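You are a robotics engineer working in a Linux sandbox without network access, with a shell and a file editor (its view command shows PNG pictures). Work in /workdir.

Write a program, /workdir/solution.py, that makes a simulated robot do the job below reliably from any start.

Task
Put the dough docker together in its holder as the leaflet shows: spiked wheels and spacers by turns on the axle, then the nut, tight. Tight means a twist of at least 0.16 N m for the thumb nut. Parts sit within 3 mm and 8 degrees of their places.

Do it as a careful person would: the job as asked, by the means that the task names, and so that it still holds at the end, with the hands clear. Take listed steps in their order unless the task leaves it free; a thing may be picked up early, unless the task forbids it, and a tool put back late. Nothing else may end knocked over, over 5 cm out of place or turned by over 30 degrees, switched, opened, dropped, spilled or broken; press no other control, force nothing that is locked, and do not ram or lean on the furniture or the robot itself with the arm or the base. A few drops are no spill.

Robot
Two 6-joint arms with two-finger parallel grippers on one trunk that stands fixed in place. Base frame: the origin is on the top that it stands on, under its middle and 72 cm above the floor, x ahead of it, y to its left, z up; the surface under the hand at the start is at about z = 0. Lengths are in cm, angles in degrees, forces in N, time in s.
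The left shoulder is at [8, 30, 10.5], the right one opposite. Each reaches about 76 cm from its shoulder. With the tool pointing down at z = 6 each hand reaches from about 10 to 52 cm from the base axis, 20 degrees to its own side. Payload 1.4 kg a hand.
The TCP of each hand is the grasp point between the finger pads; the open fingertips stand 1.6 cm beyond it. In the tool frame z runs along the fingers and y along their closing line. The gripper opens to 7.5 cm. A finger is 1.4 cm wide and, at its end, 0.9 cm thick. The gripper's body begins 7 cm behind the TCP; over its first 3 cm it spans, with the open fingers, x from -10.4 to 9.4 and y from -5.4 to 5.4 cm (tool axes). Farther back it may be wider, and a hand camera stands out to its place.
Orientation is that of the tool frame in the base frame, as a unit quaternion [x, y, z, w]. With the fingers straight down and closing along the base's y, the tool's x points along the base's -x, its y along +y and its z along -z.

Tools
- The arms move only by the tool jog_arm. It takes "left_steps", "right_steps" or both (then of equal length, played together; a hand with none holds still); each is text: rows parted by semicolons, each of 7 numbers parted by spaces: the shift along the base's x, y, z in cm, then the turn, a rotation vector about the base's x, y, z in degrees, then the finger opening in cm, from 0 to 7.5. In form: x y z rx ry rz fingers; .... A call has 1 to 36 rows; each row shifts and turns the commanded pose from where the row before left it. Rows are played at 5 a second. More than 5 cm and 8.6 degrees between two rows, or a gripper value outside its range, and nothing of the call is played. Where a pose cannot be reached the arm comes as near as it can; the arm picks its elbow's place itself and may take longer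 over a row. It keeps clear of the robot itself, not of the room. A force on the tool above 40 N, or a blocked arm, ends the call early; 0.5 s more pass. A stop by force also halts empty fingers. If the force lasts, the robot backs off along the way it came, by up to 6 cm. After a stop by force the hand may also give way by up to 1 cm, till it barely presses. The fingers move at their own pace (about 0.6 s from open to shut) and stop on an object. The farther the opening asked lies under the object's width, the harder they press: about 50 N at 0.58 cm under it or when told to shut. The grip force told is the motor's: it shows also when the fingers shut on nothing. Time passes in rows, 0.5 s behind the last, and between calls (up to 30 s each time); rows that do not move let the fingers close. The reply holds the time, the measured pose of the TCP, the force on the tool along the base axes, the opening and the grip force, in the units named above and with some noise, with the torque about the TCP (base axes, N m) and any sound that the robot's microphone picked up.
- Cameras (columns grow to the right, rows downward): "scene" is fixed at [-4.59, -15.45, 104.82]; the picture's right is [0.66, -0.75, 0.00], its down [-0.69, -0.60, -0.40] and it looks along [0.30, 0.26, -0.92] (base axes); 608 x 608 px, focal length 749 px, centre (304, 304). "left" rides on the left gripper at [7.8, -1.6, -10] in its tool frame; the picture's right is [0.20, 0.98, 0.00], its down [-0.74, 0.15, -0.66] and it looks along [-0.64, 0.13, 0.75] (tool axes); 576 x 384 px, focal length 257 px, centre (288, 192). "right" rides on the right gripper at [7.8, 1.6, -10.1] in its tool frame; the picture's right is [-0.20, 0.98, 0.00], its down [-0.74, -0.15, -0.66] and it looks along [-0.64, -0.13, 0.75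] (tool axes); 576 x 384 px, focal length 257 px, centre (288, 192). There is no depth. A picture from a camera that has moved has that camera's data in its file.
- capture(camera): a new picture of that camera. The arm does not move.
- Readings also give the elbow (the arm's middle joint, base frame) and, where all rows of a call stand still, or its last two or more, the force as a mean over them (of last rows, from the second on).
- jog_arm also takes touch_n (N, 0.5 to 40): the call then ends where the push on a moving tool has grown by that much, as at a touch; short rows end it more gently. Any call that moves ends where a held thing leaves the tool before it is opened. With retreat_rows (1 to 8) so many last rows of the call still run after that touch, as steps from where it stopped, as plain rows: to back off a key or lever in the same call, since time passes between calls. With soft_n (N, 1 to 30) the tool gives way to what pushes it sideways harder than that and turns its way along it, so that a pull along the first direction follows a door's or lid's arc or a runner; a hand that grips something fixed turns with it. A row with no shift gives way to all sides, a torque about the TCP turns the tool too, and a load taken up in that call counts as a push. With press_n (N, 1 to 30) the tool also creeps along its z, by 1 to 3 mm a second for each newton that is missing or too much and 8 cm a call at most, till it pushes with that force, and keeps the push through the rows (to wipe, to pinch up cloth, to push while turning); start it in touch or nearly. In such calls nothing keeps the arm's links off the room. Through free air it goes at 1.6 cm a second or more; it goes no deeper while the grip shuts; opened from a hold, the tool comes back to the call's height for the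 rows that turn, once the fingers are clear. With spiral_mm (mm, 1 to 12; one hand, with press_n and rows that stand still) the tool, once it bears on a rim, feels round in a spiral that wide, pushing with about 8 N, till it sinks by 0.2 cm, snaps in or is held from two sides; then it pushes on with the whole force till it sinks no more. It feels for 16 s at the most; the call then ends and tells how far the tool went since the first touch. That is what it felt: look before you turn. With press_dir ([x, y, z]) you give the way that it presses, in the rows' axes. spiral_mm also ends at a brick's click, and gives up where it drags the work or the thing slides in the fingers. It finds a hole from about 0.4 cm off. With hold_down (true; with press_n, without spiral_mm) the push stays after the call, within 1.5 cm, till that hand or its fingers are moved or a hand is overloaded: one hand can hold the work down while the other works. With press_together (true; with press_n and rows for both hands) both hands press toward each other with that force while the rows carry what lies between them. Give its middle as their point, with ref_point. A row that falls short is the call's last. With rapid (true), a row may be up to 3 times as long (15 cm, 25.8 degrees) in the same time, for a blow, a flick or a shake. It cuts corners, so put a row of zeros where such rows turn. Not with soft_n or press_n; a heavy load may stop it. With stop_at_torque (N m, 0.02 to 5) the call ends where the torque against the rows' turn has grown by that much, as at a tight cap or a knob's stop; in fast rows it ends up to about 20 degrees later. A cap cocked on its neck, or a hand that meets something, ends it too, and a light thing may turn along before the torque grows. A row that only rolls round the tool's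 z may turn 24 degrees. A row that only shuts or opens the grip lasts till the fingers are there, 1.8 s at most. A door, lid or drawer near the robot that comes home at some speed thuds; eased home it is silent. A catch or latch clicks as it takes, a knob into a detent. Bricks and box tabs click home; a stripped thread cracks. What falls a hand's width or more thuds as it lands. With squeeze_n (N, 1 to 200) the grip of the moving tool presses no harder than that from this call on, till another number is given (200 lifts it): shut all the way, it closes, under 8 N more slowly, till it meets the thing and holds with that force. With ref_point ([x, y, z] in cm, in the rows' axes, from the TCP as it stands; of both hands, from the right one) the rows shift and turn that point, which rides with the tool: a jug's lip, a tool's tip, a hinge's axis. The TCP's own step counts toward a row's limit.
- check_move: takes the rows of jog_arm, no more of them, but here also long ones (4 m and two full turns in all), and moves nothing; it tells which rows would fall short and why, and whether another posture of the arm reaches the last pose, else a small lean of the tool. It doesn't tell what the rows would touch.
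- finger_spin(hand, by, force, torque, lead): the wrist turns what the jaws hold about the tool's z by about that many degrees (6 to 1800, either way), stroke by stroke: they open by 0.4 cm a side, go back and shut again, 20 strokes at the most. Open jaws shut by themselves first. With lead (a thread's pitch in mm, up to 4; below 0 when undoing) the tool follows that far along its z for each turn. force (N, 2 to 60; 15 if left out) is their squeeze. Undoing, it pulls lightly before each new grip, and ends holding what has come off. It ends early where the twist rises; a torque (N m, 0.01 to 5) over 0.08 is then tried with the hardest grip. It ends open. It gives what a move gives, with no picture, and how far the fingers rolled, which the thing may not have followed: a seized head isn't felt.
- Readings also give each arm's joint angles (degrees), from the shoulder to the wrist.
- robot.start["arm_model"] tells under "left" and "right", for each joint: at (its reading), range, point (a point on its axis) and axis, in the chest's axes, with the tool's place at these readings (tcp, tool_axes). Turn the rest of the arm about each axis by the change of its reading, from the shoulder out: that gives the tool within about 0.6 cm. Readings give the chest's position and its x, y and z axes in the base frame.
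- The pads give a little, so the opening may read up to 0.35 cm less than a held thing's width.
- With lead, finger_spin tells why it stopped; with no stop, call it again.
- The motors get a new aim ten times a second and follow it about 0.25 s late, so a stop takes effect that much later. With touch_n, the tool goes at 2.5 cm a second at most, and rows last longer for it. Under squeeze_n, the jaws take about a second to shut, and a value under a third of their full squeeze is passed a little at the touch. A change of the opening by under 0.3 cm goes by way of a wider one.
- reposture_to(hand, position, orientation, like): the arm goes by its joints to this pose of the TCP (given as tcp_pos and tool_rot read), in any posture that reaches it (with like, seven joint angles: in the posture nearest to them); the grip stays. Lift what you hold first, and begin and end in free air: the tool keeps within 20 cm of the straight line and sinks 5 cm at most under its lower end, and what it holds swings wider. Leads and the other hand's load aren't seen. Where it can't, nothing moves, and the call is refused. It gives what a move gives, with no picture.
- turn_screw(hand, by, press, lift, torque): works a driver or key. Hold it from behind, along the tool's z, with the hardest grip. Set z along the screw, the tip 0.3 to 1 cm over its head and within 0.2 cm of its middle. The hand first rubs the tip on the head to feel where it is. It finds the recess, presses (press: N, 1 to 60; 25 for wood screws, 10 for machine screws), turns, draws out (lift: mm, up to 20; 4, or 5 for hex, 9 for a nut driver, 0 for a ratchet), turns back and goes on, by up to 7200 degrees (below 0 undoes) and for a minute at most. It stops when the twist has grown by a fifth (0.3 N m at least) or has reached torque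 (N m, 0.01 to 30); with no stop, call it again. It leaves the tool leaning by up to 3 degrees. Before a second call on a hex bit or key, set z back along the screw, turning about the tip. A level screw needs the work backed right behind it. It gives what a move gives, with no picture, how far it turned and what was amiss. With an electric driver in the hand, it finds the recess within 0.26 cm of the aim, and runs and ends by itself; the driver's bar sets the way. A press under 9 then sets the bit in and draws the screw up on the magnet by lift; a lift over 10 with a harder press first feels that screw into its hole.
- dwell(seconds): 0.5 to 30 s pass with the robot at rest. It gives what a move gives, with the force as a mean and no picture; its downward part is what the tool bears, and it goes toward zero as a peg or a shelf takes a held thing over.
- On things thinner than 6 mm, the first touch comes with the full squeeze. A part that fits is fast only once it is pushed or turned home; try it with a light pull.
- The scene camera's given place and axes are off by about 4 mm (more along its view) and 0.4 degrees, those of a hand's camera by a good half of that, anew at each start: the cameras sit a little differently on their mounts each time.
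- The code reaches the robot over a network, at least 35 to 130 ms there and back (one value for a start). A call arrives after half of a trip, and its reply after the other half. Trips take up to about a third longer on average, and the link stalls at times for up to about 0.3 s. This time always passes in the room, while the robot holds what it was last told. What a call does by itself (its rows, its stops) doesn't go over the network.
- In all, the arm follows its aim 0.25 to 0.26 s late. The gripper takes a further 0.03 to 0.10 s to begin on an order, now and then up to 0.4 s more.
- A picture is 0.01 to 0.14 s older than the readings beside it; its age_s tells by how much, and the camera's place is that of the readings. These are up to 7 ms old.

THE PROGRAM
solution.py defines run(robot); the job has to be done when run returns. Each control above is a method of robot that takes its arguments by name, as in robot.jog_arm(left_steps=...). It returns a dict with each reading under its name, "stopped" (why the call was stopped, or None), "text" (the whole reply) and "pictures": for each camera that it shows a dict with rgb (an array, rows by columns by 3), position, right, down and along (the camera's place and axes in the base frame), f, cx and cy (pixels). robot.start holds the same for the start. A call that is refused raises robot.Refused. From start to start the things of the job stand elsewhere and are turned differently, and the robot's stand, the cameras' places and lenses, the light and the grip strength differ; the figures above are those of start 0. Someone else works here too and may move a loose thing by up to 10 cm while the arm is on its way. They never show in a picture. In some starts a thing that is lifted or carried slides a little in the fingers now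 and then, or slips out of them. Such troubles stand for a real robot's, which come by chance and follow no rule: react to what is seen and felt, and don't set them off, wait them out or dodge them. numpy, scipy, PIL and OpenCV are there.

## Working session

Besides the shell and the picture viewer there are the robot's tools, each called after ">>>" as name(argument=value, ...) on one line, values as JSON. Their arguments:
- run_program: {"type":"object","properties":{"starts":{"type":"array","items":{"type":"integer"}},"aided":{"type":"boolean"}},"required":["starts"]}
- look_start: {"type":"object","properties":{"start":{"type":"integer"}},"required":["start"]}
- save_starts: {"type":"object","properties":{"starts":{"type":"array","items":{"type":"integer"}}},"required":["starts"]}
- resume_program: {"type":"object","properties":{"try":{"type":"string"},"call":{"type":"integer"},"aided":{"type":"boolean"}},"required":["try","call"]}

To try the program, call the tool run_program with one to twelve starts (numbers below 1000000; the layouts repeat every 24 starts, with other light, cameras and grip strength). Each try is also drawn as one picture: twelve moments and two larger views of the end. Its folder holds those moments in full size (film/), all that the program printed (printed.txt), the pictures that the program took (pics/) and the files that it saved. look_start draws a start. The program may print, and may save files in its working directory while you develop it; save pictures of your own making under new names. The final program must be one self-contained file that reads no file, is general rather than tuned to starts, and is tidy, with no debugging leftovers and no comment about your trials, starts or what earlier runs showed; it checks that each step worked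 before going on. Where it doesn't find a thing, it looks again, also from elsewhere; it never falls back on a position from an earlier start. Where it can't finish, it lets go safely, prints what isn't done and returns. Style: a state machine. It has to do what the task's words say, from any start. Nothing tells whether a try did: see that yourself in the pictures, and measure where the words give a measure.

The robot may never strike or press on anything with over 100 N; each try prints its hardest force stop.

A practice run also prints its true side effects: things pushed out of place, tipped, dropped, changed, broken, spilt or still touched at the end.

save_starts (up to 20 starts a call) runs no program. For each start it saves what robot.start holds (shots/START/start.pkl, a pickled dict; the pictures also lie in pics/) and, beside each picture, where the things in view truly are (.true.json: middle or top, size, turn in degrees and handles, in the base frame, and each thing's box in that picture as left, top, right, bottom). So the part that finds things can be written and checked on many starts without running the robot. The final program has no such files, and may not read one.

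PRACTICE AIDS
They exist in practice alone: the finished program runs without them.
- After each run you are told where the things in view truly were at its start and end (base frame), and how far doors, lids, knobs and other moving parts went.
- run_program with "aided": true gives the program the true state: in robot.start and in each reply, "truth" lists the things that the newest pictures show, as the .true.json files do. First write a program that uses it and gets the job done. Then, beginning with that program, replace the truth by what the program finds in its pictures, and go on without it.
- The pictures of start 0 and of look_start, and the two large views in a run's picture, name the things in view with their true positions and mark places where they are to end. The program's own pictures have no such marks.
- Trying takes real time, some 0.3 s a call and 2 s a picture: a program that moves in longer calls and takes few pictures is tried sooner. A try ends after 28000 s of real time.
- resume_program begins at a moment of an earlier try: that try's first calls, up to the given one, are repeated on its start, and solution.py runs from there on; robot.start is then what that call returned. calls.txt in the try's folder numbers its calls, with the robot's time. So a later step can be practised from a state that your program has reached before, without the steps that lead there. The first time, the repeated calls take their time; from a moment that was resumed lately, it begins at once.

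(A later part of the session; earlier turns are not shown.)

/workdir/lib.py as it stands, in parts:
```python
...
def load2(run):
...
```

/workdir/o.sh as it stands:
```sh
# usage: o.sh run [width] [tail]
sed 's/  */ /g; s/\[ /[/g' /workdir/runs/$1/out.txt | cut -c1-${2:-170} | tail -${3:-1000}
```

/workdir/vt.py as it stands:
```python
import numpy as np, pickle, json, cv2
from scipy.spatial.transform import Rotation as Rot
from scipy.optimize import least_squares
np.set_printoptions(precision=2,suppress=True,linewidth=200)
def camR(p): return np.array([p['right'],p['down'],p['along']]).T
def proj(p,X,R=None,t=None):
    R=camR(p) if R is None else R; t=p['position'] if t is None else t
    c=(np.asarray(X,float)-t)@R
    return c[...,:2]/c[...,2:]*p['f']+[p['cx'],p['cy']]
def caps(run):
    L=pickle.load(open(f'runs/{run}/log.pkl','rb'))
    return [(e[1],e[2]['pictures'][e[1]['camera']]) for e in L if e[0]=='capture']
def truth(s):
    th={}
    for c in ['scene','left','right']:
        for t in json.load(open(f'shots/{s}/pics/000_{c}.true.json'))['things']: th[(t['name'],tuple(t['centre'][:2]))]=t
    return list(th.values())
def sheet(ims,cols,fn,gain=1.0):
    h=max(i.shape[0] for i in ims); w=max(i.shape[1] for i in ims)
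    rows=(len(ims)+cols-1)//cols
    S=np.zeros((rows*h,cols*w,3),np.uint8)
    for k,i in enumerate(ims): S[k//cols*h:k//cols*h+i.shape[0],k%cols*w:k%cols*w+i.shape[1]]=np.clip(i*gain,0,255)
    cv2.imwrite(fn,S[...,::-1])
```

>>> run_program(starts=[4,10,7,3], aided=true)

```text
start 4: the program ran to its end; ended at 929 s after 414 calls; force stops 0; side effects: none; picture: runs/020_start4/film.png
truly, at the start (base frame, cm): spiked wheel middle [15.2, 19.9, 0.7], turned 157.0 degrees; spacer middle [22.2, 15.3, 0.6], turned 60.0 degrees; spiked wheel middle [31.3, 38.6, 0.7], turned -45.0 degrees; spacer middle [11.7, -7.3, 0.6], turned -94.0 degrees; spiked wheel middle [32.3, 17.1, 0.7], turned -173.0 degrees; spacer middle [37.2, -0.8, 0.6], turned -96.0 degrees; spiked wheel middle [29.9, 28.9, 0.7], turned -53.0 degrees; spacer middle [26.7, -3.0, 0.6], turned -70.0 degrees; spiked wheel middle [45.0, 17.3, 0.7], turned 138.0 degrees; thumb nut middle [42.7, -4.8, 0.9], turned -84.0 degrees; window gable middle [38.5, -20.0, 5.7], turned -90.0 degrees; roof panel middle [43.0, -20.0, 4.9], turned -90.0 degrees; door gable middle [34.0, -20.0, 5.7], turned -90.0 degrees; roof panel middle [47.5, -20.0, 4.9], turned -90.0 degrees; large panel holder middle [36.3, -20.0, 1.0], turned -90.0 degrees; gingerbread wall middle [29.5, -20.0, 3.3], turned -90.0 degrees
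truly, at the end (base frame, cm): spiked wheel middle [28.0, 7.0, 13.0], turned -164.0 degrees; spiked wheel middle [28.0, 7.0, 2.7], turned -140.0 degrees; spiked wheel middle [28.0, 7.0, 5.3], turned -155.0 degrees; spiked wheel middle [28.0, 7.0, 7.9], turned -95.0 degrees; spiked wheel middle [28.0, 7.0, 10.4], turned 90.0 degrees; thumb nut middle [28.0, 7.0, 14.8], turned -23.0 degrees; iced cake board middle [33.0, -45.0, 0.9], turned -90.0 degrees; gingerbread chimney middle [29.0, -65.5, 2.0], turned -90.0 degrees; door gable middle [34.0, -20.0, 5.7], turned -90.0 degrees; gingerbread wall middle [29.5, -20.0, 3.3], turned -90.0 degrees; gingerbread wall middle [25.0, -20.0, 3.3], turned -90.0 degrees; gingerbread fence middle [36.5, -66.0, 2.5], turned -90.0 degrees; window gable middle [38.5, -20.0, 5.7], turned -90.0 degrees; gingerbread man middle [41.7, -66.0, 3.7], turned -90.0 degrees; roof panel middle [43.0, -20.0, 4.9], turned -90.0 degrees; large panel holder middle [36.3, -20.0, 1.0], turned -90.0 degrees
seated 9 tight False setbacks 9 real 2001 cpu 180 sim 928.7 {'jog_arm': (235, 1563), 'capture': (116, 166), 'check_move': (56, 73)}

start 10: the program ran to its end; ended at 862 s after 359 calls; force stops 0; side effects: none; picture: runs/020_start10/film.png
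truly, at the start (base frame, cm): spiked wheel middle [18.3, 11.7, 0.7], turned -84.0 degrees; spacer middle [10.6, 0.2, 0.6], turned -173.0 degrees; spiked wheel middle [37.5, 39.0, 0.7], turned 93.0 degrees; spacer middle [21.8, -7.2, 0.6], turned 129.0 degrees; spiked wheel middle [27.2, 17.6, 0.7], turned -93.0 degrees; spacer middle [28.8, -3.4, 0.6], turned -84.0 degrees; spiked wheel middle [36.3, 29.4, 0.7], turned -83.0 degrees; spacer middle [43.3, -4.5, 0.6], turned -80.0 degrees; spiked wheel middle [39.8, 18.0, 0.7], turned 61.0 degrees; thumb nut middle [37.0, -1.4, 0.9], turned 129.0 degrees; window gable middle [38.5, -20.0, 5.7], turned -90.0 degrees; roof panel middle [43.0, -20.0, 4.9], turned -90.0 degrees; door gable middle [34.0, -20.0, 5.7], turned -90.0 degrees; roof panel middle [47.5, -20.0, 4.9], turned -90.0 degrees; large panel holder middle [36.3, -20.0, 1.0], turned -90.0 degrees; gingerbread wall middle [29.5, -20.0, 3.3], turned -90.0 degrees
truly, at the end (base frame, cm): spiked wheel middle [28.0, 6.9, 5.3], turned -114.0 degrees; spiked wheel middle [28.0, 6.9, 10.4], turned 8.0 degrees; spacer middle [28.0, 6.9, 11.7], turned -177.0 degrees; spiked wheel middle [28.0, 7.0, 2.7], turned -130.0 degrees; spiked wheel middle [28.0, 6.9, 7.9], turned -157.0 degrees; spiked wheel middle [28.0, 6.9, 13.0], turned -11.0 degrees; thumb nut middle [28.0, 7.0, 14.8], turned 72.0 degrees; iced cake board middle [33.0, -45.0, 0.9], turned -90.0 degrees; gingerbread chimney middle [29.0, -65.5, 2.0], turned -90.0 degrees; door gable middle [34.0, -20.0, 5.7], turned -90.0 degrees; gingerbread fence middle [36.5, -66.0, 2.5], turned -90.0 degrees; gingerbread wall middle [29.5, -20.0, 3.3], turned -90.0 degrees; gingerbread wall middle [25.0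, -20.0, 3.3], turned -90.0 degrees; window gable middle [38.5, -20.0, 5.7], turned -90.0 degrees; gingerbread man middle [41.7, -66.0, 3.7], turned -90.0 degrees; roof panel middle [43.0, -20.0, 4.9], turned -90.0 degrees
seated 9 tight False setbacks 0 real 1783 cpu 164 sim 862.1 {'jog_arm': (213, 1389), 'capture': (106, 162), 'check_move': (40, 48)}

start 7: the program ran to its end; ended at 1020 s after 442 calls; force stops 0; side effects: none; picture: runs/020_start7/film.png
truly, at the start (base frame, cm): spiked wheel middle [16.8, 7.7, 0.7], turned 22.0 degrees; spacer middle [30.2, -5.1, 0.6], turned -39.0 degrees; spiked wheel middle [21.7, 21.3, 0.7], turned -151.0 degrees; spiked wheel middle [32.6, 13.9, 0.7], turned 177.0 degrees; spacer middle [28.6, -0.4, 0.6], turned -150.0 degrees; spiked wheel middle [36.9, 30.6, 0.7], turned -39.0 degrees; spacer middle [21.6, -0.7, 0.6], turned -124.0 degrees; spiked wheel middle [45.7, 16.2, 0.7], turned -171.0 degrees; window gable middle [38.5, -20.0, 5.7], turned -90.0 degrees; roof panel middle [43.0, -20.0, 4.9], turned -90.0 degrees; door gable middle [34.0, -20.0, 5.7], turned -90.0 degrees; roof panel middle [47.5, -20.0, 4.9], turned -90.0 degrees; large panel holder middle [36.3, -20.0, 1.0], turned -90.0 degrees; gingerbread wall middle [29.5, -20.0, 3.3], turned -90.0 degrees; gingerbread wall middle [25.0, -20.0, 3.3], turned -90.0 degrees; iced cake board middle [33.0, -45.0, 0.9], turned -90.0 degrees
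truly, at the end (base frame, cm): spiked wheel middle [27.9, 7.0, 2.7], turned 28.0 degrees; spiked wheel middle [27.9, 7.0, 7.9], turned 133.0 degrees; spiked wheel middle [27.9, 7.0, 13.0], turned -136.0 degrees; spiked wheel middle [28.0, 7.0, 5.3], turned -111.0 degrees; spiked wheel middle [27.9, 7.0, 10.4], turned 135.0 degrees; thumb nut middle [28.0, 7.0, 14.8], turned -18.0 degrees; iced cake board middle [33.0, -45.0, 0.9], turned -90.0 degrees; gingerbread chimney middle [29.0, -65.5, 2.0], turned -90.0 degrees; door gable middle [34.0, -20.0, 5.7], turned -90.0 degrees; gingerbread wall middle [29.5, -20.0, 3.3], turned -90.0 degrees; gingerbread wall middle [25.0, -20.0, 3.3], turned -90.0 degrees; gingerbread fence middle [36.5, -66.0, 2.5], turned -90.0 degrees; window gable middle [38.5, -20.0, 5.7], turned -90.0 degrees; gingerbread man middle [41.7, -66.0, 3.7], turned -90.0 degrees; roof panel middle [43.0, -20.0, 4.9], turned -90.0 degrees; large panel holder middle [36.3, -20.0, 1.0], turned -90.0 degrees
seated 9 tight False setbacks 4 real 2048 cpu 202 sim 1020.0 {'jog_arm': (268, 1576), 'capture': (130, 188), 'check_move': (44, 69)}

start 3: the program ran to its end; ended at 1056 s after 462 calls; force stops 0; side effects: none; picture: runs/020_start3/film.png
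truly, at the start (base frame, cm): spiked wheel middle [9.6, 9.6, 0.7], turned 144.0 degrees; spacer middle [14.7, 1.5, 0.6], turned 106.0 degrees; spiked wheel middle [22.9, 26.5, 0.7], turned 96.0 degrees; spacer middle [13.1, -9.9, 0.6], turned 148.0 degrees; spiked wheel middle [31.9, 18.4, 0.7], turned -92.0 degrees; spacer middle [25.8, -5.5, 0.6], turned 30.0 degrees; spiked wheel middle [36.9, 31.7, 0.7], turned -161.0 degrees; spacer middle [20.5, -0.2, 0.6], turned -116.0 degrees; spiked wheel middle [40.0, 21.4, 0.7], turned 173.0 degrees; thumb nut middle [34.3, 0.0, 0.9], turned -151.0 degrees; window gable middle [38.5, -20.0, 5.7], turned -90.0 degrees; roof panel middle [43.0, -20.0, 4.9], turned -90.0 degrees; door gable middle [34.0, -20.0, 5.7], turned -90.0 degrees; roof panel middle [47.5, -20.0, 4.9], turned -90.0 degrees; large panel holder middle [36.3, -20.0, 1.0], turned -90.0 degrees; gingerbread wall middle [29.5, -20.0, 3.3], turned -90.0 degrees
truly, at the end (base frame, cm): spiked wheel middle [28.0, 7.0, 10.4], turned 120.0 degrees; spiked wheel middle [28.0, 7.1, 13.0], turned 79.0 degrees; spacer middle [28.0, 7.0, 11.7], turned 89.0 degrees; spiked wheel middle [28.0, 7.0, 5.3], turned 121.0 degrees; spiked wheel middle [27.9, 7.0, 7.9], turned 105.0 degrees; thumb nut middle [34.3, 0.0, 0.9], turned -151.0 degrees; iced cake board middle [33.0, -45.0, 0.9], turned -90.0 degrees; gingerbread chimney middle [29.0, -65.5, 2.0], turned -90.0 degrees; gingerbread fence middle [36.5, -66.0, 2.5], turned -90.0 degrees; door gable middle [34.0, -20.0, 5.7], turned -90.0 degrees; gingerbread wall middle [29.5, -20.0, 3.3], turned -90.0 degrees; gingerbread wall middle [25.0, -20.0, 3.3], turned -90.0 degrees; gingerbread man middle [41.7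, -66.0, 3.7], turned -90.0 degrees; window gable middle [38.5, -20.0, 5.7], turned -90.0 degrees; roof panel middle [43.0, -20.0, 4.9], turned -90.0 degrees; large panel holder middle [36.3, -20.0, 1.0], turned -90.0 degrees
seated 9 tight False setbacks 25 real 1444 cpu 320 sim 1055.6 {'jog_arm': (246, 750), 'capture': (155, 225), 'check_move': (61, 137)}
```

```bash
cd /workdir; for s in 4 10 7 3; do echo "--- $s"; sh o.sh 020_start$s 220 | grep -v "^ settle\|^ tip fit\|^ bore fit\|^ miss\|^==\|^ \[\|^ down\|^ held\|^ in \|^ low\|^ entry [-0-9]\|^plan\|hand would\|^stroke\|^ torque\|^ marks" | tr '\n' ';' | cut -c1-3000; echo; done
```

```text
--- 4
holder 1.4706066 0.0 [28.25 6.75 0. ];holder 1.4297533 0.0 [28.75 7. 0. ];tip [28.27 7. 15.28] [('wheel', 6, array([15.48, 19.86])), ('wheel', 7, array([30.17, 28.9 ])), ('wheel', 6, array([31.6 , 38.64])), ('wheel', 10, array([32.61, 17.14])), ('wheel', 8, array([45.32, 17.27])), ('spacer', 6; share 0.98; share 0.85;STOP left stopped in row 8 (left hand): the held thing left the tool; the commanded pose is now the measured one ["left joints allow a turn about the tool's z of: [120.0, -130.0]", 'stopped in row 8 (left hand): the held;thread: the left arm was stopped: stopped in row 8 (left hand): the held thing left the tool; the commanded pose is now the measured one; share 0.00; share 1.00; share 1.00; share 1.00; share 0.99; share 1.00; share 0.97;STOP right None ["right hand out of reach, approached as far as the arm can: row 2 (row 2: the arm would meet the robot's body; short by 1.6 cm and 1.0 degrees)", "right joints allow a turn about the tool's z of: [70.0, ;grasp: the right arm was stopped: a pose was out of reach;recover: row 14 steps farther than a row can; nothing moved;recover: row 14 steps farther than a row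 can; nothing moved;recover: row 14 steps farther than a row can; nothing moved;recover: row 14 steps farther than a row can; nothing moved;recover: row 14 steps farther than a row can; nothing moved;recover: row 14 steps farther than a row can; nothing moved;recover: row 14 steps farther than a row can; nothing moved; share 0.00; share 1.00;[5. 10. 15. 20. 25. 30. 35. 40. 45. 50. 55. 60. 65. 70. 75. 80. 85. 90. 95. 100. 105. 110. 115.];True every row is in reach;STOP right stopped in row 36 (right hand): the torque grew by the amount asked; the commanded pose is now the measured one ["right joints allow a turn about the tool's z of: [70.0, -160.0]", 'stopped in row 36 (right han;STOP right stopped in row 4 (right hand): the torque grew by the amount asked; the commanded pose is now the measured one ["right joints allow a turn about the tool's z of: [180.0, -60.0]", 'stopped in row 4 (right hand);STOP right stopped in row 5 (right hand): the torque grew by the amount asked; the commanded pose is now the measured one ["right joints allow a turn about the tool's z of: [170.0, -60.0]", 'stopped in row 5 (right hand);STOP right stopped in row 4 (right hand): the torque grew by the amount asked; the commanded pose is now the measured one ["right joints allow a turn about the tool's z of: [180.0, -60.0]", 'stopped in row 4 (right hand);seated 9 tight False setbacks 9 real 2001 cpu 180 sim 928.7 {'jog_arm': (235, 1563), 'capture': (116, 166), 'check_move': (56, 73)};

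--- 10
holder 1.4879091 0.0 [28.5 6.75 0. ];holder 1.4220235 0.0 [28. 7. 0.];tip [27.64 6.96 15.29] [('wheel', 7, array([17.88, 11.64])), ('wheel', 9, array([26.83, 17.56])), ('wheel', 10, array([35.9 , 29.42])), ('wheel', 7, array([37.1 , 38.95])), ('wheel', 8, array([39.45, 18.05])), ('spacer',; share 0.99; share 0.90; share 1.00; share 0.97; share 1.00; share 1.00; share 1.00; share 0.99; share 1.00;[-125. -120. -115. -110. -105. -100. -95. -90. -85. -80. -75. -70. -65. -60. -55. -50. -45. -40. -35. -30. -25. -20. -15. -10. -5. 0. 5. 10. 15. 20. 25.];True every row is in reach;STOP left stopped in row 14 (left hand): the torque grew by the amount asked; the commanded pose is now the measured one ["left joints allow a turn about the tool's z of: [130.0, -110.0]", 'stopped in row 14 (left hand):;STOP left stopped in row 3 (left hand): the torque grew by the amount asked; the commanded pose is now the measured one ["left joints allow a turn about the tool's z of: [170.0, -70.0]", 'stopped in row 3 (left hand): th;STOP left stopped in row 14 (left hand): the torque grew by the amount asked; the commanded pose is now the measured one ["left joints allow a turn about the tool's z of: [140.0, -110.0]", 'stopped in row 14 (left hand):;STOP left stopped in row 4 (left hand): the torque grew by the amount asked; the commanded pose is now the measured one ["left joints allow a turn about the tool's z of: [170.0, -70.0]", 'stopped in row 4 (left hand): th;seated 9 tight False setbacks 0 real 1783 cpu 164 sim 862.1 {'jog_arm': (213, 1389), 'capture': (106, 162), 'check_move': (40, 48)};

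--- 7
holder 1.2555301 -1.0 [27.75 6.75 0. ];holder 1.2831571 0.0 [28.25 7. 0. ];tip [27.92 7.06 15.33] [('spacer', 14, array([28.57, -0.32])), ('spacer', 14, array([30.12, -5.06])), ('nut', 14, array([41.48, -3.74])), ('wheel', 5, array([16.77, 7.76])), ('spacer', 5, array([17.66, -16.32])), ('space; share 0.99; share 0.81; share 1.00; share 0.94; share 1.00; share 1.00;STOP left stopped in row 3 (left hand): the held thing left the tool; the commanded pose is now the measured one ["left joints allow a turn about the tool's z of: [30.0, -210.0]", 'stopped in row 3 (left hand): the held ;thread: the left arm was stopped: stopped in row 3 (left hand): the held thing left the tool; the commanded pose is now the measured one; share 0.01; share 1.00; share 0.94;grasp: the wheel is not well between the fingers; share 0.01;grasp: the wheel is not well between the fingers; share 0.00;grasp: the wheel is not well between the fingers; share 0.07; share 1.00;[5. 10. 15. 20. 25. 30. 35. 40. 45. 50. 55. 60. 65. 70. 75. 80. 85. 90. 95. 100. 105. 110. 115.];True every row is in reach;STOP right stopped in row 21 (right hand): the torque grew by the amount asked; the commanded pose is now the measured one ["right joints allow a turn about the tool's z of: [120.0, -120.0]", 'stopped in row 21 (right ha;STOP right stopped in row 22 (right hand): the torque grew by the amount asked; the commanded pose is now the measured one ["right joints allow a turn about the tool's z of: [120.0, -120.0]", 'stopped in row 22 (right ha;STOP right stopped in row 3 (right hand): the torque grew by the amount asked; the commanded pose is now the measured one ["right joints allow a turn about the tool's z of: [180.0, -50.0]", 'stopped in row 3 (right hand);STOP right stopped in row 3 (right hand): the torque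 grew by the amount asked; the commanded pose is now the measured one ["right joints allow a turn about the tool's z of: [180.0, -50.0]", 'stopped in row 3 (right hand);seated 9 tight False setbacks 4 real 2048 cpu 202 sim 1020.0 {'jog_arm': (268, 1576), 'capture': (130, 188), 'check_move': (44, 69)};

--- 3
holder 1.3015528 -2.0 [28.25 7.5 0. ];holder 1.4231029 0.0 [28. 7.25 0. ];tip [27.64 7.15 15.35] [('wheel', 5, array([9.3 , 9.71])), ('wheel', 9, array([22.49, 26.66])), ('wheel', 9, array([36.5 , 31.94])), ('spacer', 6, array([12.85, -9.71])), ('spacer', 8, array([14.37, 1.62])), ('nut', 12, ; share 0.97; share 0.82; share 1.00; share 0.82; share 1.00; share 0.87; share 1.00; share 0.80; share 1.00;grasp: the nut is not where it was; share 0.00;grasp: the nut is not where it was; share 0.00;grasp: the nut is not where it was; share 0.00;grasp: the nut is not where it was; share 0.00;grasp: the nut is not where it was; share 0.00;grasp: the nut is not where it was; share 0.00;grasp: the nut is not where it was; share 0.00;grasp: the nut is not where it was; share 0.00;grasp: the nut is not where it was; share 0.00;grasp: the nut is not where it was; share 0.00;grasp: the nut is not where it was; share 0.00;grasp: the nut is not where it was; share 0.00;grasp: the nut is not where it was; share 0.00;grasp: the nut is not where it was; share 0.00;grasp: the nut is not where it was; share 0.00;grasp: the nut is not where it was; share 0.00;grasp: the nut is not where it was; share 0.00;grasp: the nut is not where it was; share 0.00;grasp: the nut is not where it was; share 0.00;grasp: the nut is not where it was; share 0.00;grasp: the nut is not where it was; share 0.00;grasp: the nut is not where it was; share 0.00;grasp: the nut is not where it was; share 0.00;grasp: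 the nut is not where it was; share 0.00;grasp: the nut is not where it was;seated 9 tight False setbacks 25 real 1444 cpu 320 sim 1055.6 {'jog_arm': (246, 750), 'capture': (155, 225), 'check_move': (61, 137)};
```

```bash
cd /workdir; sh o.sh 020_start10 200 | sed -n '/== SCREW/,$p' | grep -v "^ \[" | sed "s/joints allow.*//" | head -70
```

```text
== SCREW 9
[-125. -120. -115. -110. -105. -100. -95. -90. -85. -80. -75. -70. -65. -60. -55. -50. -45. -40. -35. -30. -25. -20. -15. -10. -5. 0. 5. 10. 15. 20. 25.]
True every row is in reach
stroke 0 14.70 seen 14.66 fit 0.74 [-0.1 0.16 -0.24] [([28.0, 7.0, 15.6], 72.0, 0), ([36.7, 7.0, 8.3], 0.0, 0)]
 torque back -0.05 shut 0.00 end 0.07 None az -124 of 0..-125 3.02 [-2.9, 1.3, -0.8] [0.18 0.17 -0.25] [-0.91 0.6 0.59 0.2 -0.1 -1.53]
stroke 1 14.64 seen 14.58 fit 0.77 [-0.03 -0. -0.09] [([28.0, 7.0, 15.5], -52.0, 0), ([36.7, 7.0, 8.3], 0.0, 0)]
 torque back -0.12 shut -0.02 end 0.03 None az -124 of 0..-125 3.09 [-1.8, 0.7, 0.1] [0.03 -0.04 -0.07] [-0.79 0.56 0.38 0.27 -0.71 -1.44]
stroke 2 14.57 seen 14.54 fit 0.74 [-0.11 0.04 -0.04] [([28.0, 7.0, 15.5], -176.0, 0), ([36.7, 7.0, 8.3], 0.0, 0)]
 torque back -0.05 shut -0.04 end 0.06 None az -124 of 0..-125 3.09 [-3.3, 1.4, -0.9] [0.1 -0.06 0.03] [-0.7 0.47 0.31 0.25 -0.41 -1.23]
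stroke 3 14.51 seen 14.46 fit 0.71 [0.06 -0.02 -0.01] [([28.0, 7.0, 15.4], 61.0, 0), ([36.7, 7.0, 8.3], 0.0, 0)]
 torque back -0.05 shut -0.03 end 0.09 None az -124 of 0..-125 3.11 [-2.3, 1.7, 0.0] [-0.05 -0.07 -0.02] [-0.54 0.3 0.63 0.1 -0.48 -1.12]
stroke 4 14.45 seen 14.44 fit 0.73 [0.02 -0.02 0.02] [([28.0, 7.0, 15.4], -63.0, 0), ([36.7, 7.0, 8.3], 0.0, 0)]
 torque back -0.05 shut -0.02 end 0.09 None az -124 of 0..-125 3.11 [-2.8, 1.9, 0.0] [0.05 -0.04 0.02] [-0.75 0.42 0.37 0.19 -0.58 -1.12]
stroke 5 14.40 seen 14.42 fit 0.80 [-0. 0. -0.07] [([28.0, 7.1, 15.3], 172.0, 0), ([36.7, 7.0, 8.3], 0.0, 0)]
 torque back -0.06 shut -0.03 end 0.12 None az -124 of 0..-125 3.08 [-3.4, 1.0, 0.2] [0. -0.14 -0.01] [-0.57 0.33 0.64 -0.15 -0.57 -1.13]
stroke 6 14.37 seen 14.36 fit 0.82 [0.03 0.08 -0.08] [([28.0, 7.1, 15.3], 48.0, 0), ([36.7, 7.0, 8.3], 0.0, 0)]
 torque back -0.09 shut -0.09 end 0.10 None az -124 of 0..-125 3.05 [-0.9, -0.2, 1.5] [0.08 -0.13 -0.04] [-0.75 0.59 0.52 0.07 -0.73 -1.73]
stroke 7 14.33 seen 14.32 fit 0.83 [-0.06 0.03 -0.02] [([28.0, 7.0, 15.3], -76.0, 0), ([36.7, 7.0, 8.3], 0.0, 0)]
 torque back -0.08 shut -0.07 end 0.09 None az -124 of 0..-125 3.05 [-4.1, 2.4, 0.5] [0.04 -0.08 0.08] [-0.73 0.19 0.72 -0.06 -0.64 -1.23]
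stroke 8 14.28 seen 14.26 fit 0.85 [-0.04 0.08 0.06] [([28.0, 7.0, 15.2], 160.0, 0), ([36.7, 7.0, 8.3], 0.0, 0)]
 torque back -0.03 shut -0.03 end 0.08 None az -124 of 0..-125 3.08 [-3.7, 2.4, -1.3] [0. 0.01 0.09] [-0.88 -0.16 1.03 -0.04 -0.81 -1.32]
stroke 9 14.23 seen 14.22 fit 0.82 [-0.08 -0.06 0.03] [([28.0, 7.1, 15.2], 36.0, 0), ([36.7, 7.0, 8.3], 0.0, 0)]
 torque back -0.08 shut -0.02 end 0.10 None az -124 of 0..-125 3.09 [-3.3, 1.4, -0.2] [-0.01 -0.09 0.09] [-0.62 0.09 0.69 0.15 -0.59 -1.13]
stroke 10 14.19 seen 14.20 fit 0.86 [0.02 -0.04 -0.02] [([28.0, 7.1, 15.1], -88.0, 0), ([36.7, 7.0, 8.3], 0.0, 0)]
 torque back -0.06 shut -0.04 end 0.07 None az -124 of 0..-125 3.09 [-3.0, 2.3, -0.2] [-0.07 -0.14 0.05] [-0.76 0.06 0.85 0.04 -1.12 -1.52]
stroke 11 14.15 seen 14.16 fit 0.86 [-0. 0.04 0.02] [([28.0, 7.0, 15.1], 148.0, 0), ([36.7, 7.0, 8.3], 0.0, 0)]
 torque back -0.07 shut -0.01 end 0.05 None az -124 of 0..-125 3.1 [-2.2, 2.7, 0.2] [-0.01 -0.04 0.03] [-0.79 -0.26 1.25 -0.28 -0.8 -1.52]
stroke 12 14.12 seen 14.12 fit 0.87 [0.06 -0.08 0.01] [([28.0, 7.1, 15.0], 24.0, 0), ([36.7, 7.0, 8.3], 0.0, 0)]
 torque back -0.04 shut -0.07 end 0.13 None az -124 of 0..-125 3.08 [-5.9, 3.4, -0.3] [-0.02 -0.09 0.04] [-0.72 -0.15 1.11 -0.39 -0.79 -1.23]
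stroke 13 14.08 seen 14.08 fit 0.85 [-0.07 -0. -0.06] [([28.0, 7.1, 15.0], -100.0, 0), ([36.7, 7.0, 8.3], 0.0, 0)]
 torque back -0.03 shut -0.03 end 0.06 None az -124 of 0..-125 3.08 [-1.9, 1.0, 0.5] [0. -0.05 0.09] [-0.87 -0.12 1.02 -0.14 -0.92 -1.42]
stroke 14 14.04 seen 13.98 fit 0.82 [0.04 0.09 -0.05] [([28.0, 7.1, 15.0], 136.0, 0), ([36.7, 7.0, 8.3], 0.0, 0)]
 torque back -0.04 shut -0.02 end 0.10 None az -124 of 0..-125 3.03 [-2.9, 1.7, -0.1] [0.01 -0.17 -0.01] [-0.7 -0.03 1.22 -0.53 -0.9 -1.33]
stroke 15 13.97 seen 14.02 fit 0.85 [-0.09 0.02 0.03] [([28.0, 7.0, 14.9], 12.0, 0), ([36.7, 7.0, 8.3], 0.0, 0)]
 torque back -0.09 shut 0.00 end 0.08 None az -124 of 0..-125 3.02 [-3.5, 1.4, -0.3] [-0.02 0. 0.1 ] [-0.69 -0.52 1.46 -0.39 -0.5 -1.11]
stroke 16 13.95 seen 13.86 fit 0.82 [-0.04 -0.01 0.02] [([28.0, 7.1, 14.9], -112.0, 0), ([36.7, 7.0, 8.3], 0.0, 0)]
 torque back -0.04 shut -0.03 end 0.08 None az -124 of 0..-125 3.04 [-3.5, 1.9, -0.5] [-0.04 -0.07 0.01] [-0.72 -0.36 1.48 -0.38 -0.79 -1.42]
stroke 17 13.87 seen 13.84 fit 0.85 [-0.09 0.02 -0.12] [([28.0, 7.1, 14.8], 124.0, 0), ([36.7, 7.0, 8.3], 0.0, 0)]
STOP left stopped in row 14 (left hand): the torque grew by the amount asked; the commanded pose is now the measured one ["left 
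 torque back -0.06 shut -0.02 end -0.07 stopped in row 14 (left hand): the torque grew by the amount asked; the commanded pose is now the measured one az -36 of 0..-125 3.09 [-2.1, 2.4, 0.8] [-0.02 0.
stroke 18 13.81 seen 13.82 fit 0.81 [0.13 -0.35 0.26] [([28.0, 7.0, 14.8], 88.0, 0), ([36.7, 7.0, 8.3], 0.0, 0)]
STOP left stopped in row 3 (left hand): the torque grew by the amount asked; the commanded pose is now the measured one ["left 
 torque back -0.06 shut -0.07 end -0.07 stopped in row 3 (left hand): the torque grew by the amount asked; the commanded pose is now the measured one az -3 of 0..-125 3.1 [-0.3, 0.9, -0.7] [0.12 -0.29
stroke 19 13.78 seen 13.82 fit 0.85 [0.06 -0.19 0.21] [([28.0, 6.9, 14.8], 85.0, 0), ([36.7, 7.0, 8.3], 0.0, 0)]
STOP left stopped in row 14 (left hand): the torque grew by the amount asked; the commanded pose is now the measured one ["left 
 torque back -0.06 shut -0.09 end -0.03 stopped in row 14 (left hand): the torque grew by the amount asked; the commanded pose is now the measured one az -33 of 0..-125 3.04 [-0.5, -0.3, -1.2] [-0.22 
stroke 20 13.76 seen 13.84 fit 0.83 [0.1 -0.07 0.03] [([28.0, 6.9, 14.8], 74.0, 0), ([36.7, 7.0, 8.3], 0.0, 0)]
STOP left stopped in row 4 (left hand): the torque grew by the amount asked; the commanded pose is now the measured one ["left 
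 torque back -0.09 shut -0.06 end 0.03 stopped in row 4 (left hand): the torque grew by the amount asked; the commanded pose is now the measured one az -4 of 0..-125 3.04 [-1.2, 0.1, 0.0] [0.03 -0.34 
== FINISH 9
seated 9 tight False setbacks 0 real 1783 cpu 164 sim 862.1 {'jog_arm': (213, 1389), 'capture': (106, 162), 'check_move': (40, 48)}
```

```bash
cd /workdir; for s in 10 4 7; do echo "--- $s"; sh o.sh 020_start$s 400 | sed -n '/== SCREW/,$p' | grep "^stroke\|^ torque\|^ \[" | sed "s/stopped in row \([0-9]*\).*measured one/STOP\1/; s/, (\[3[0-9.]*, [0-9., ]*\], [-0-9.]*, 0)//" | tail -19 | grep -v "^ \[" | cut -c1-150; done; cat runs/020_start10/printed.txt | tail -5 | cut -c1-300
```

```text
--- 10
stroke 15 13.97 seen 14.02 fit 0.85 [-0.09 0.02 0.03] [([28.0, 7.0, 14.9], 12.0, 0)]
 torque back -0.09 shut 0.00 end 0.08 None az -124 of 0..-125 3.02 [-3.5, 1.4, -0.3] [-0.02 0. 0.1 ] [-0.69 -0.52 1.46 -0.39 -0.5 -1.11]
stroke 16 13.95 seen 13.86 fit 0.82 [-0.04 -0.01 0.02] [([28.0, 7.1, 14.9], -112.0, 0)]
 torque back -0.04 shut -0.03 end 0.08 None az -124 of 0..-125 3.04 [-3.5, 1.9, -0.5] [-0.04 -0.07 0.01] [-0.72 -0.36 1.48 -0.38 -0.79 -1.42]
stroke 17 13.87 seen 13.84 fit 0.85 [-0.09 0.02 -0.12] [([28.0, 7.1, 14.8], 124.0, 0)]
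 torque back -0.06 shut -0.02 end -0.07 STOP14 az -36 of 0..-125 3.09 [-2.1, 2.4, 0.8] [-0.02 0.01 -0.11] [-0.12 0.04 -0.02 0.01 -0.05 -0.02]
stroke 18 13.81 seen 13.82 fit 0.81 [0.13 -0.35 0.26] [([28.0, 7.0, 14.8], 88.0, 0)]
 torque back -0.06 shut -0.07 end -0.07 STOP3 az -3 of 0..-125 3.1 [-0.3, 0.9, -0.7] [0.12 -0.29 0.28] [-0.12 0.04 -0.02 0.01 -0.05 -0.02]
stroke 19 13.78 seen 13.82 fit 0.85 [0.06 -0.19 0.21] [([28.0, 6.9, 14.8], 85.0, 0)]
 torque back -0.06 shut -0.09 end -0.03 STOP14 az -33 of 0..-125 3.04 [-0.5, -0.3, -1.2] [-0.22 -0.18 0.24] [-0.12 0.04 -0.02 0.01 -0.05 -0.02]
stroke 20 13.76 seen 13.84 fit 0.83 [0.1 -0.07 0.03] [([28.0, 6.9, 14.8], 74.0, 0)]
 torque back -0.09 shut -0.06 end 0.03 STOP4 az -4 of 0..-125 3.04 [-1.2, 0.1, 0.0] [0.03 -0.34 0.09] [-0.12 0.04 -0.02 0.01 -0.05 -0.02]
--- 4
stroke 19 13.92 seen 13.92 fit 0.75 [-0.13 0.01 0.08] [([28.1, 7.0, 14.8], 62.0, 0)]
 torque back -0.05 shut 0.02 end -0.07 STOP36 az 19 of 115..5 3.04 [2.1, 4.6, 4.4] [-0.08 -0.23 0.08] [0.15 0.02 -0. 0.02 0.09 0.06]
stroke 20 13.88 seen 13.76 fit 0.85 [0.07 -0.03 -0.07] [([28.1, 6.9, 14.8], -23.0, 0)]
 torque back -0.09 shut -0.01 end 0.28 None az 6 of 115..5 3.12 [0.7, 0.7, 1.9] [0.18 -0.11 -0.1 ] [0.09 1.13 -0.87 1.4 1.12 0.92]
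stroke 21 13.78 seen 13.80 fit 0.80 [-0.04 0.05 -0.11] [([28.1, 7.0, 14.8], -24.0, 0)]
 torque back -0.04 shut 0.00 end 0.26 None az 6 of 115..5 3.12 [-0.1, -4.2, 0.3] [-0.17 -0.09 0.02] [0.34 0.86 -0.62 1.59 0.7 1.21]
stroke 22 13.75 seen 13.80 fit 0.84 [0.01 0.08 -0.02] [([28.1, 7.0, 14.8], -24.0, 0)]
 torque back -0.05 shut -0.01 end -0.01 STOP4 az 110 of 115..5 3.04 [-1.5, -2.4, -0.7] [-0.04 -0.09 -0.02] [0.15 0.02 -0. 0.02 0.09 0.06]
stroke 23 13.73 seen 13.76 fit 0.81 [-0.05 0.03 -0.1 ] [([28.0, 7.0, 14.8], -23.0, 0)]
 torque back -0.02 shut -0.05 end 0.02 STOP5 az 108 of 115..5 3.06 [0.6, -2.0, -0.6] [-0.05 -0.21 -0.09] [0.15 0.02 -0. 0.02 0.09 0.06]
stroke 24 13.71 seen 13.78 fit 0.82 [0.25 -0.08 -0.01] [([28.1, 7.0, 14.8], -23.0, 0)]
 torque back -0.05 shut -0.02 end -0.04 STOP4 az 110 of 115..5 3.03 [-3.8, -3.0, -4.1] [0.03 -0.24 -0.07] [0.15 0.02 -0. 0.02 0.09 0.06]
--- 7
stroke 17 13.91 seen 13.88 fit 0.76 [-0.06 0. -0.24] [([28.0, 7.1, 14.9], -83.0, 0)]
 torque back -0.10 shut 0.02 end 0.02 None az 5 of 115..5 3.04 [-1.9, -3.4, -0.1] [-0.02 0.04 -0.16] [0.58 0.29 0.39 -0. 0.81 1.59]
stroke 18 13.85 seen 13.82 fit 0.83 [0.02 -0.14 -0.34] [([28.0, 7.1, 14.9], 168.0, 0)]
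 torque back -0.05 shut 0.01 end 0.06 None az 5 of 115..5 3.08 [-2.3, -6.5, -0.2] [-0.16 0.1 -0.26] [0.52 0.7 0.1 0.38 0.09 1.4 ]
stroke 19 13.80 seen 13.84 fit 0.85 [-0.04 -0.1 -0.22] [([28.0, 7.1, 14.8], 58.0, 0)]
 torque back -0.10 shut -0.04 end -0.09 STOP21 az 59 of 115..5 3.11 [0.0, -0.5, 0.3] [-0.07 -0.11 -0.23] [0.14 0.03 -0. -0. 0.08 0.07]
stroke 20 13.78 seen 13.78 fit 0.87 [0.16 0.22 -0.1 ] [([28.0, 7.0, 14.8], 1.0, 0)]
 torque back -0.06 shut -0.01 end -0.08 STOP22 az 58 of 115..5 3.09 [0.2, 0.0, 1.2] [0.01 -0.01 0.02] [0.14 0.03 -0. -0. 0.08 0.07]
stroke 21 13.74 seen 13.72 fit 0.80 [0.12 -0.04 0.03] [([28.0, 7.0, 14.8], -16.0, 0)]
 torque back -0.06 shut -0.04 end -0.05 STOP3 az 114 of 115..5 3.05 [-2.0, -3.5, -3.7] [0.02 -0.1 -0.02] [0.14 0.03 -0. -0. 0.08 0.07]
stroke 22 13.69 seen 13.76 fit 0.84 [-0.06 0.05 -0.08] [([28.0, 7.0, 14.8], -17.0, 0)]
 torque back -0.04 shut -0.05 end -0.05 STOP3 az 114 of 115..5 3.06 [-0.9, -3.1, -0.3] [-0. -0.04 0.13] [0.14 0.03 -0. -0. 0.08 0.07]
seated 9 tight False setbacks 0 real 1783 cpu 164 sim 862.1 {'jog_arm': (213, 1389), 'capture': (106, 162), 'check_move': (40, 48)}
```

View /workdir/runs/020_start10/film.png

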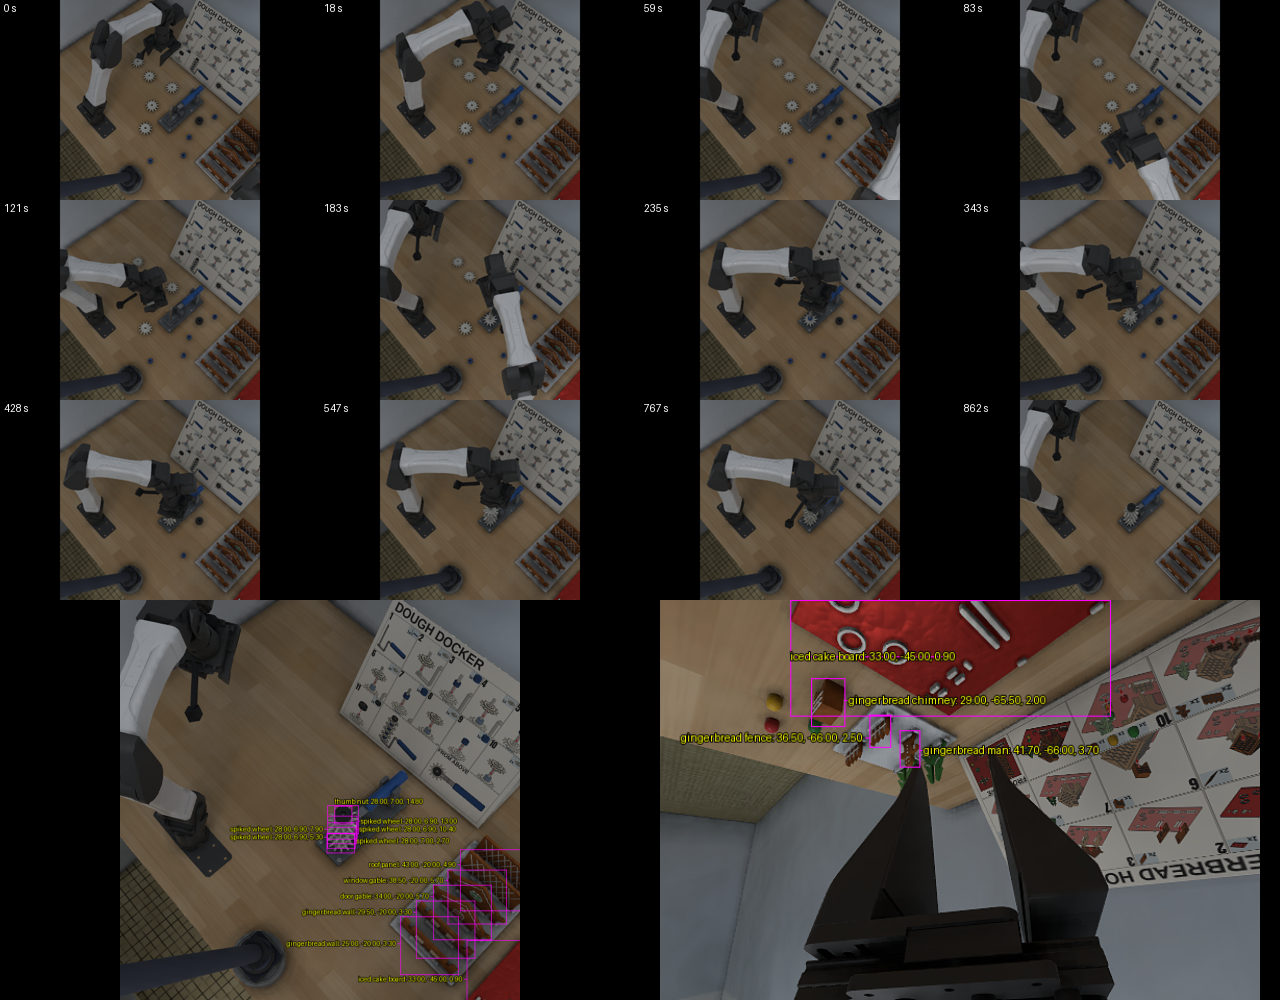

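```bash
cd /workdir; sh o.sh 020_start7 200 | grep -n "" | sed -n '/not well between/,+0p' | head -1; sh o.sh 020_start7 170 | awk '/== CHOOSE 8/{f=1} f' | grep -v "^ marks\|hand would\|tip fit" | head -52; sh o.sh 020_start3 170 | awk '/== CHOOSE 9/{f=1} f' | head -18
```

```text
315:grasp: the wheel is not well between the fingers
== CHOOSE 8
plan [32.6 14.12 0.7 ] left -120.0 30 True merit 1.04 room 0.05
== GRASP 8
 [260 left [] ]
 [262 left [] ]
 settle [-0.32 -0.44 0.03] [-0.73 0.29 -0.25] [0.46 0.29 -0.11 -0.26 0.55 0.38]
 settle [-0.06 -0.18 0.04] [-0.47 -0.29 -0.01] [0.52 -0.01 0.17 -0.76 0.53 0.56]
 settle [-0.04 -0.05 0.08] [-0.39 -0.05 -0.12] [0.39 0.19 0.1 -0.53 0.34 0.26]
 down [-0.03 0.21 -0.57] [0.36 0.22 0.08] [0.1, 2.2, 5.7]
 [267 left [] ['ODD', [('spiked wheel', [32.4, 14.1, 0.8], 8)]] ]
 bore fit 0.93 [-11.66 -3.18] 4.64
grasp: the wheel is not well between the fingers
== RECOVER 8
 [270 scene [] ]
== VERIFY 8
 [272 left [] ]
 share 0.01
== CHOOSE 8
plan [32.56 14.14 0.71] left -112.0 30 True merit 1.35 room 0.21
== GRASP 8
 [275 left [] ]
 [277 left [] ]
 settle [-0.09 -0.16 0.07] [-0.6 -0.07 0.35] [0.44 0.22 0.22 -0.75 0.43 0.46]
 settle [0.12 0.02 0.31] [-0.23 -0.17 0.27] [0.31 0.12 -0.37 -0.2 0.5 0.47]
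 settle [-0.03 -0.02 -0.03] [-0.1 -0.18 0.01] [0.44 0.19 0.11 -0.71 0.53 0.5 ]
 down [-0.05 0.05 -0.22] [-0.12 -0.13 0. ] [2.7, 0.9, 3.6]
 [282 left [] ]
 bore fit 0.94 [-1.18 -1.06] 3.62
grasp: the wheel is not well between the fingers
== RECOVER 8
 [285 scene [] ]
== VERIFY 8
 [287 left [] ]
 share 0.00
== CHOOSE 8
plan [32.57 14.14 0.71] left -112.0 30 True merit 0.85 room 0.21
== GRASP 8
 [290 left [] ]
 [292 left [] ]
 settle [0. -0.12 0.06] [-0.53 0.22 0.37] [0.69 0.2 0.22 -0.7 0.58 0.81]
 settle [-0.03 -0.01 0.03] [-0.2 -0.08 -0.13] [0.68 0.09 0.32 -0.68 0.65 0.48]
 down [-0.06 0.08 -0.24] [-0.06 -0.03 0.21] [0.4, 1.5, 7.1]
 [296 left [] ['ODD', [('spiked wheel', [32.3, 14.1, 1.0], 18)]] ]
 bore fit 0.83 [-12.14 2.24] 4.56
grasp: the wheel is not well between the fingers
== RECOVER 8
 [299 scene [] ]
== VERIFY 8
 [301 left [] ]
 share 0.07
== CHOOSE 8
plan [32.58 14.15 0.7 ] left -108.0 30 True merit 0.31 room 0.15
== CHOOSE 9
plan [33.98 0.28 0.76] left -90.0 20 True merit 1.93 room 0.10
== GRASP 9
 [269 left [] ]
grasp: the nut is not where it was
== RECOVER 9
 [272 scene [] ]
 marks [('nut', 33, array([33.98, 0.28])), ('wheel', 3, array([68.43, -25. ]))]
== VERIFY 9
 [274 left [] ]
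 share 0.00
== CHOOSE 9
plan [33.98 0.28 0.76] left -90.0 20 True merit 1.43 room 0.10
== GRASP 9
 [277 left [] ]
grasp: the nut is not where it was
== RECOVER 9
 [280 scene [] ]
```

```bash
cd /workdir; cat > t9.py <<'E'
from lib import *
import vt
V=load2('020_start7'); W=load2('020_start3')
vt.sheet([V[262].rgb,V[267].rgb,V[282].rgb,W[269].rgb],2,'v/a.png',1.2)
E
python t9.py
```

```text
(no output)
```

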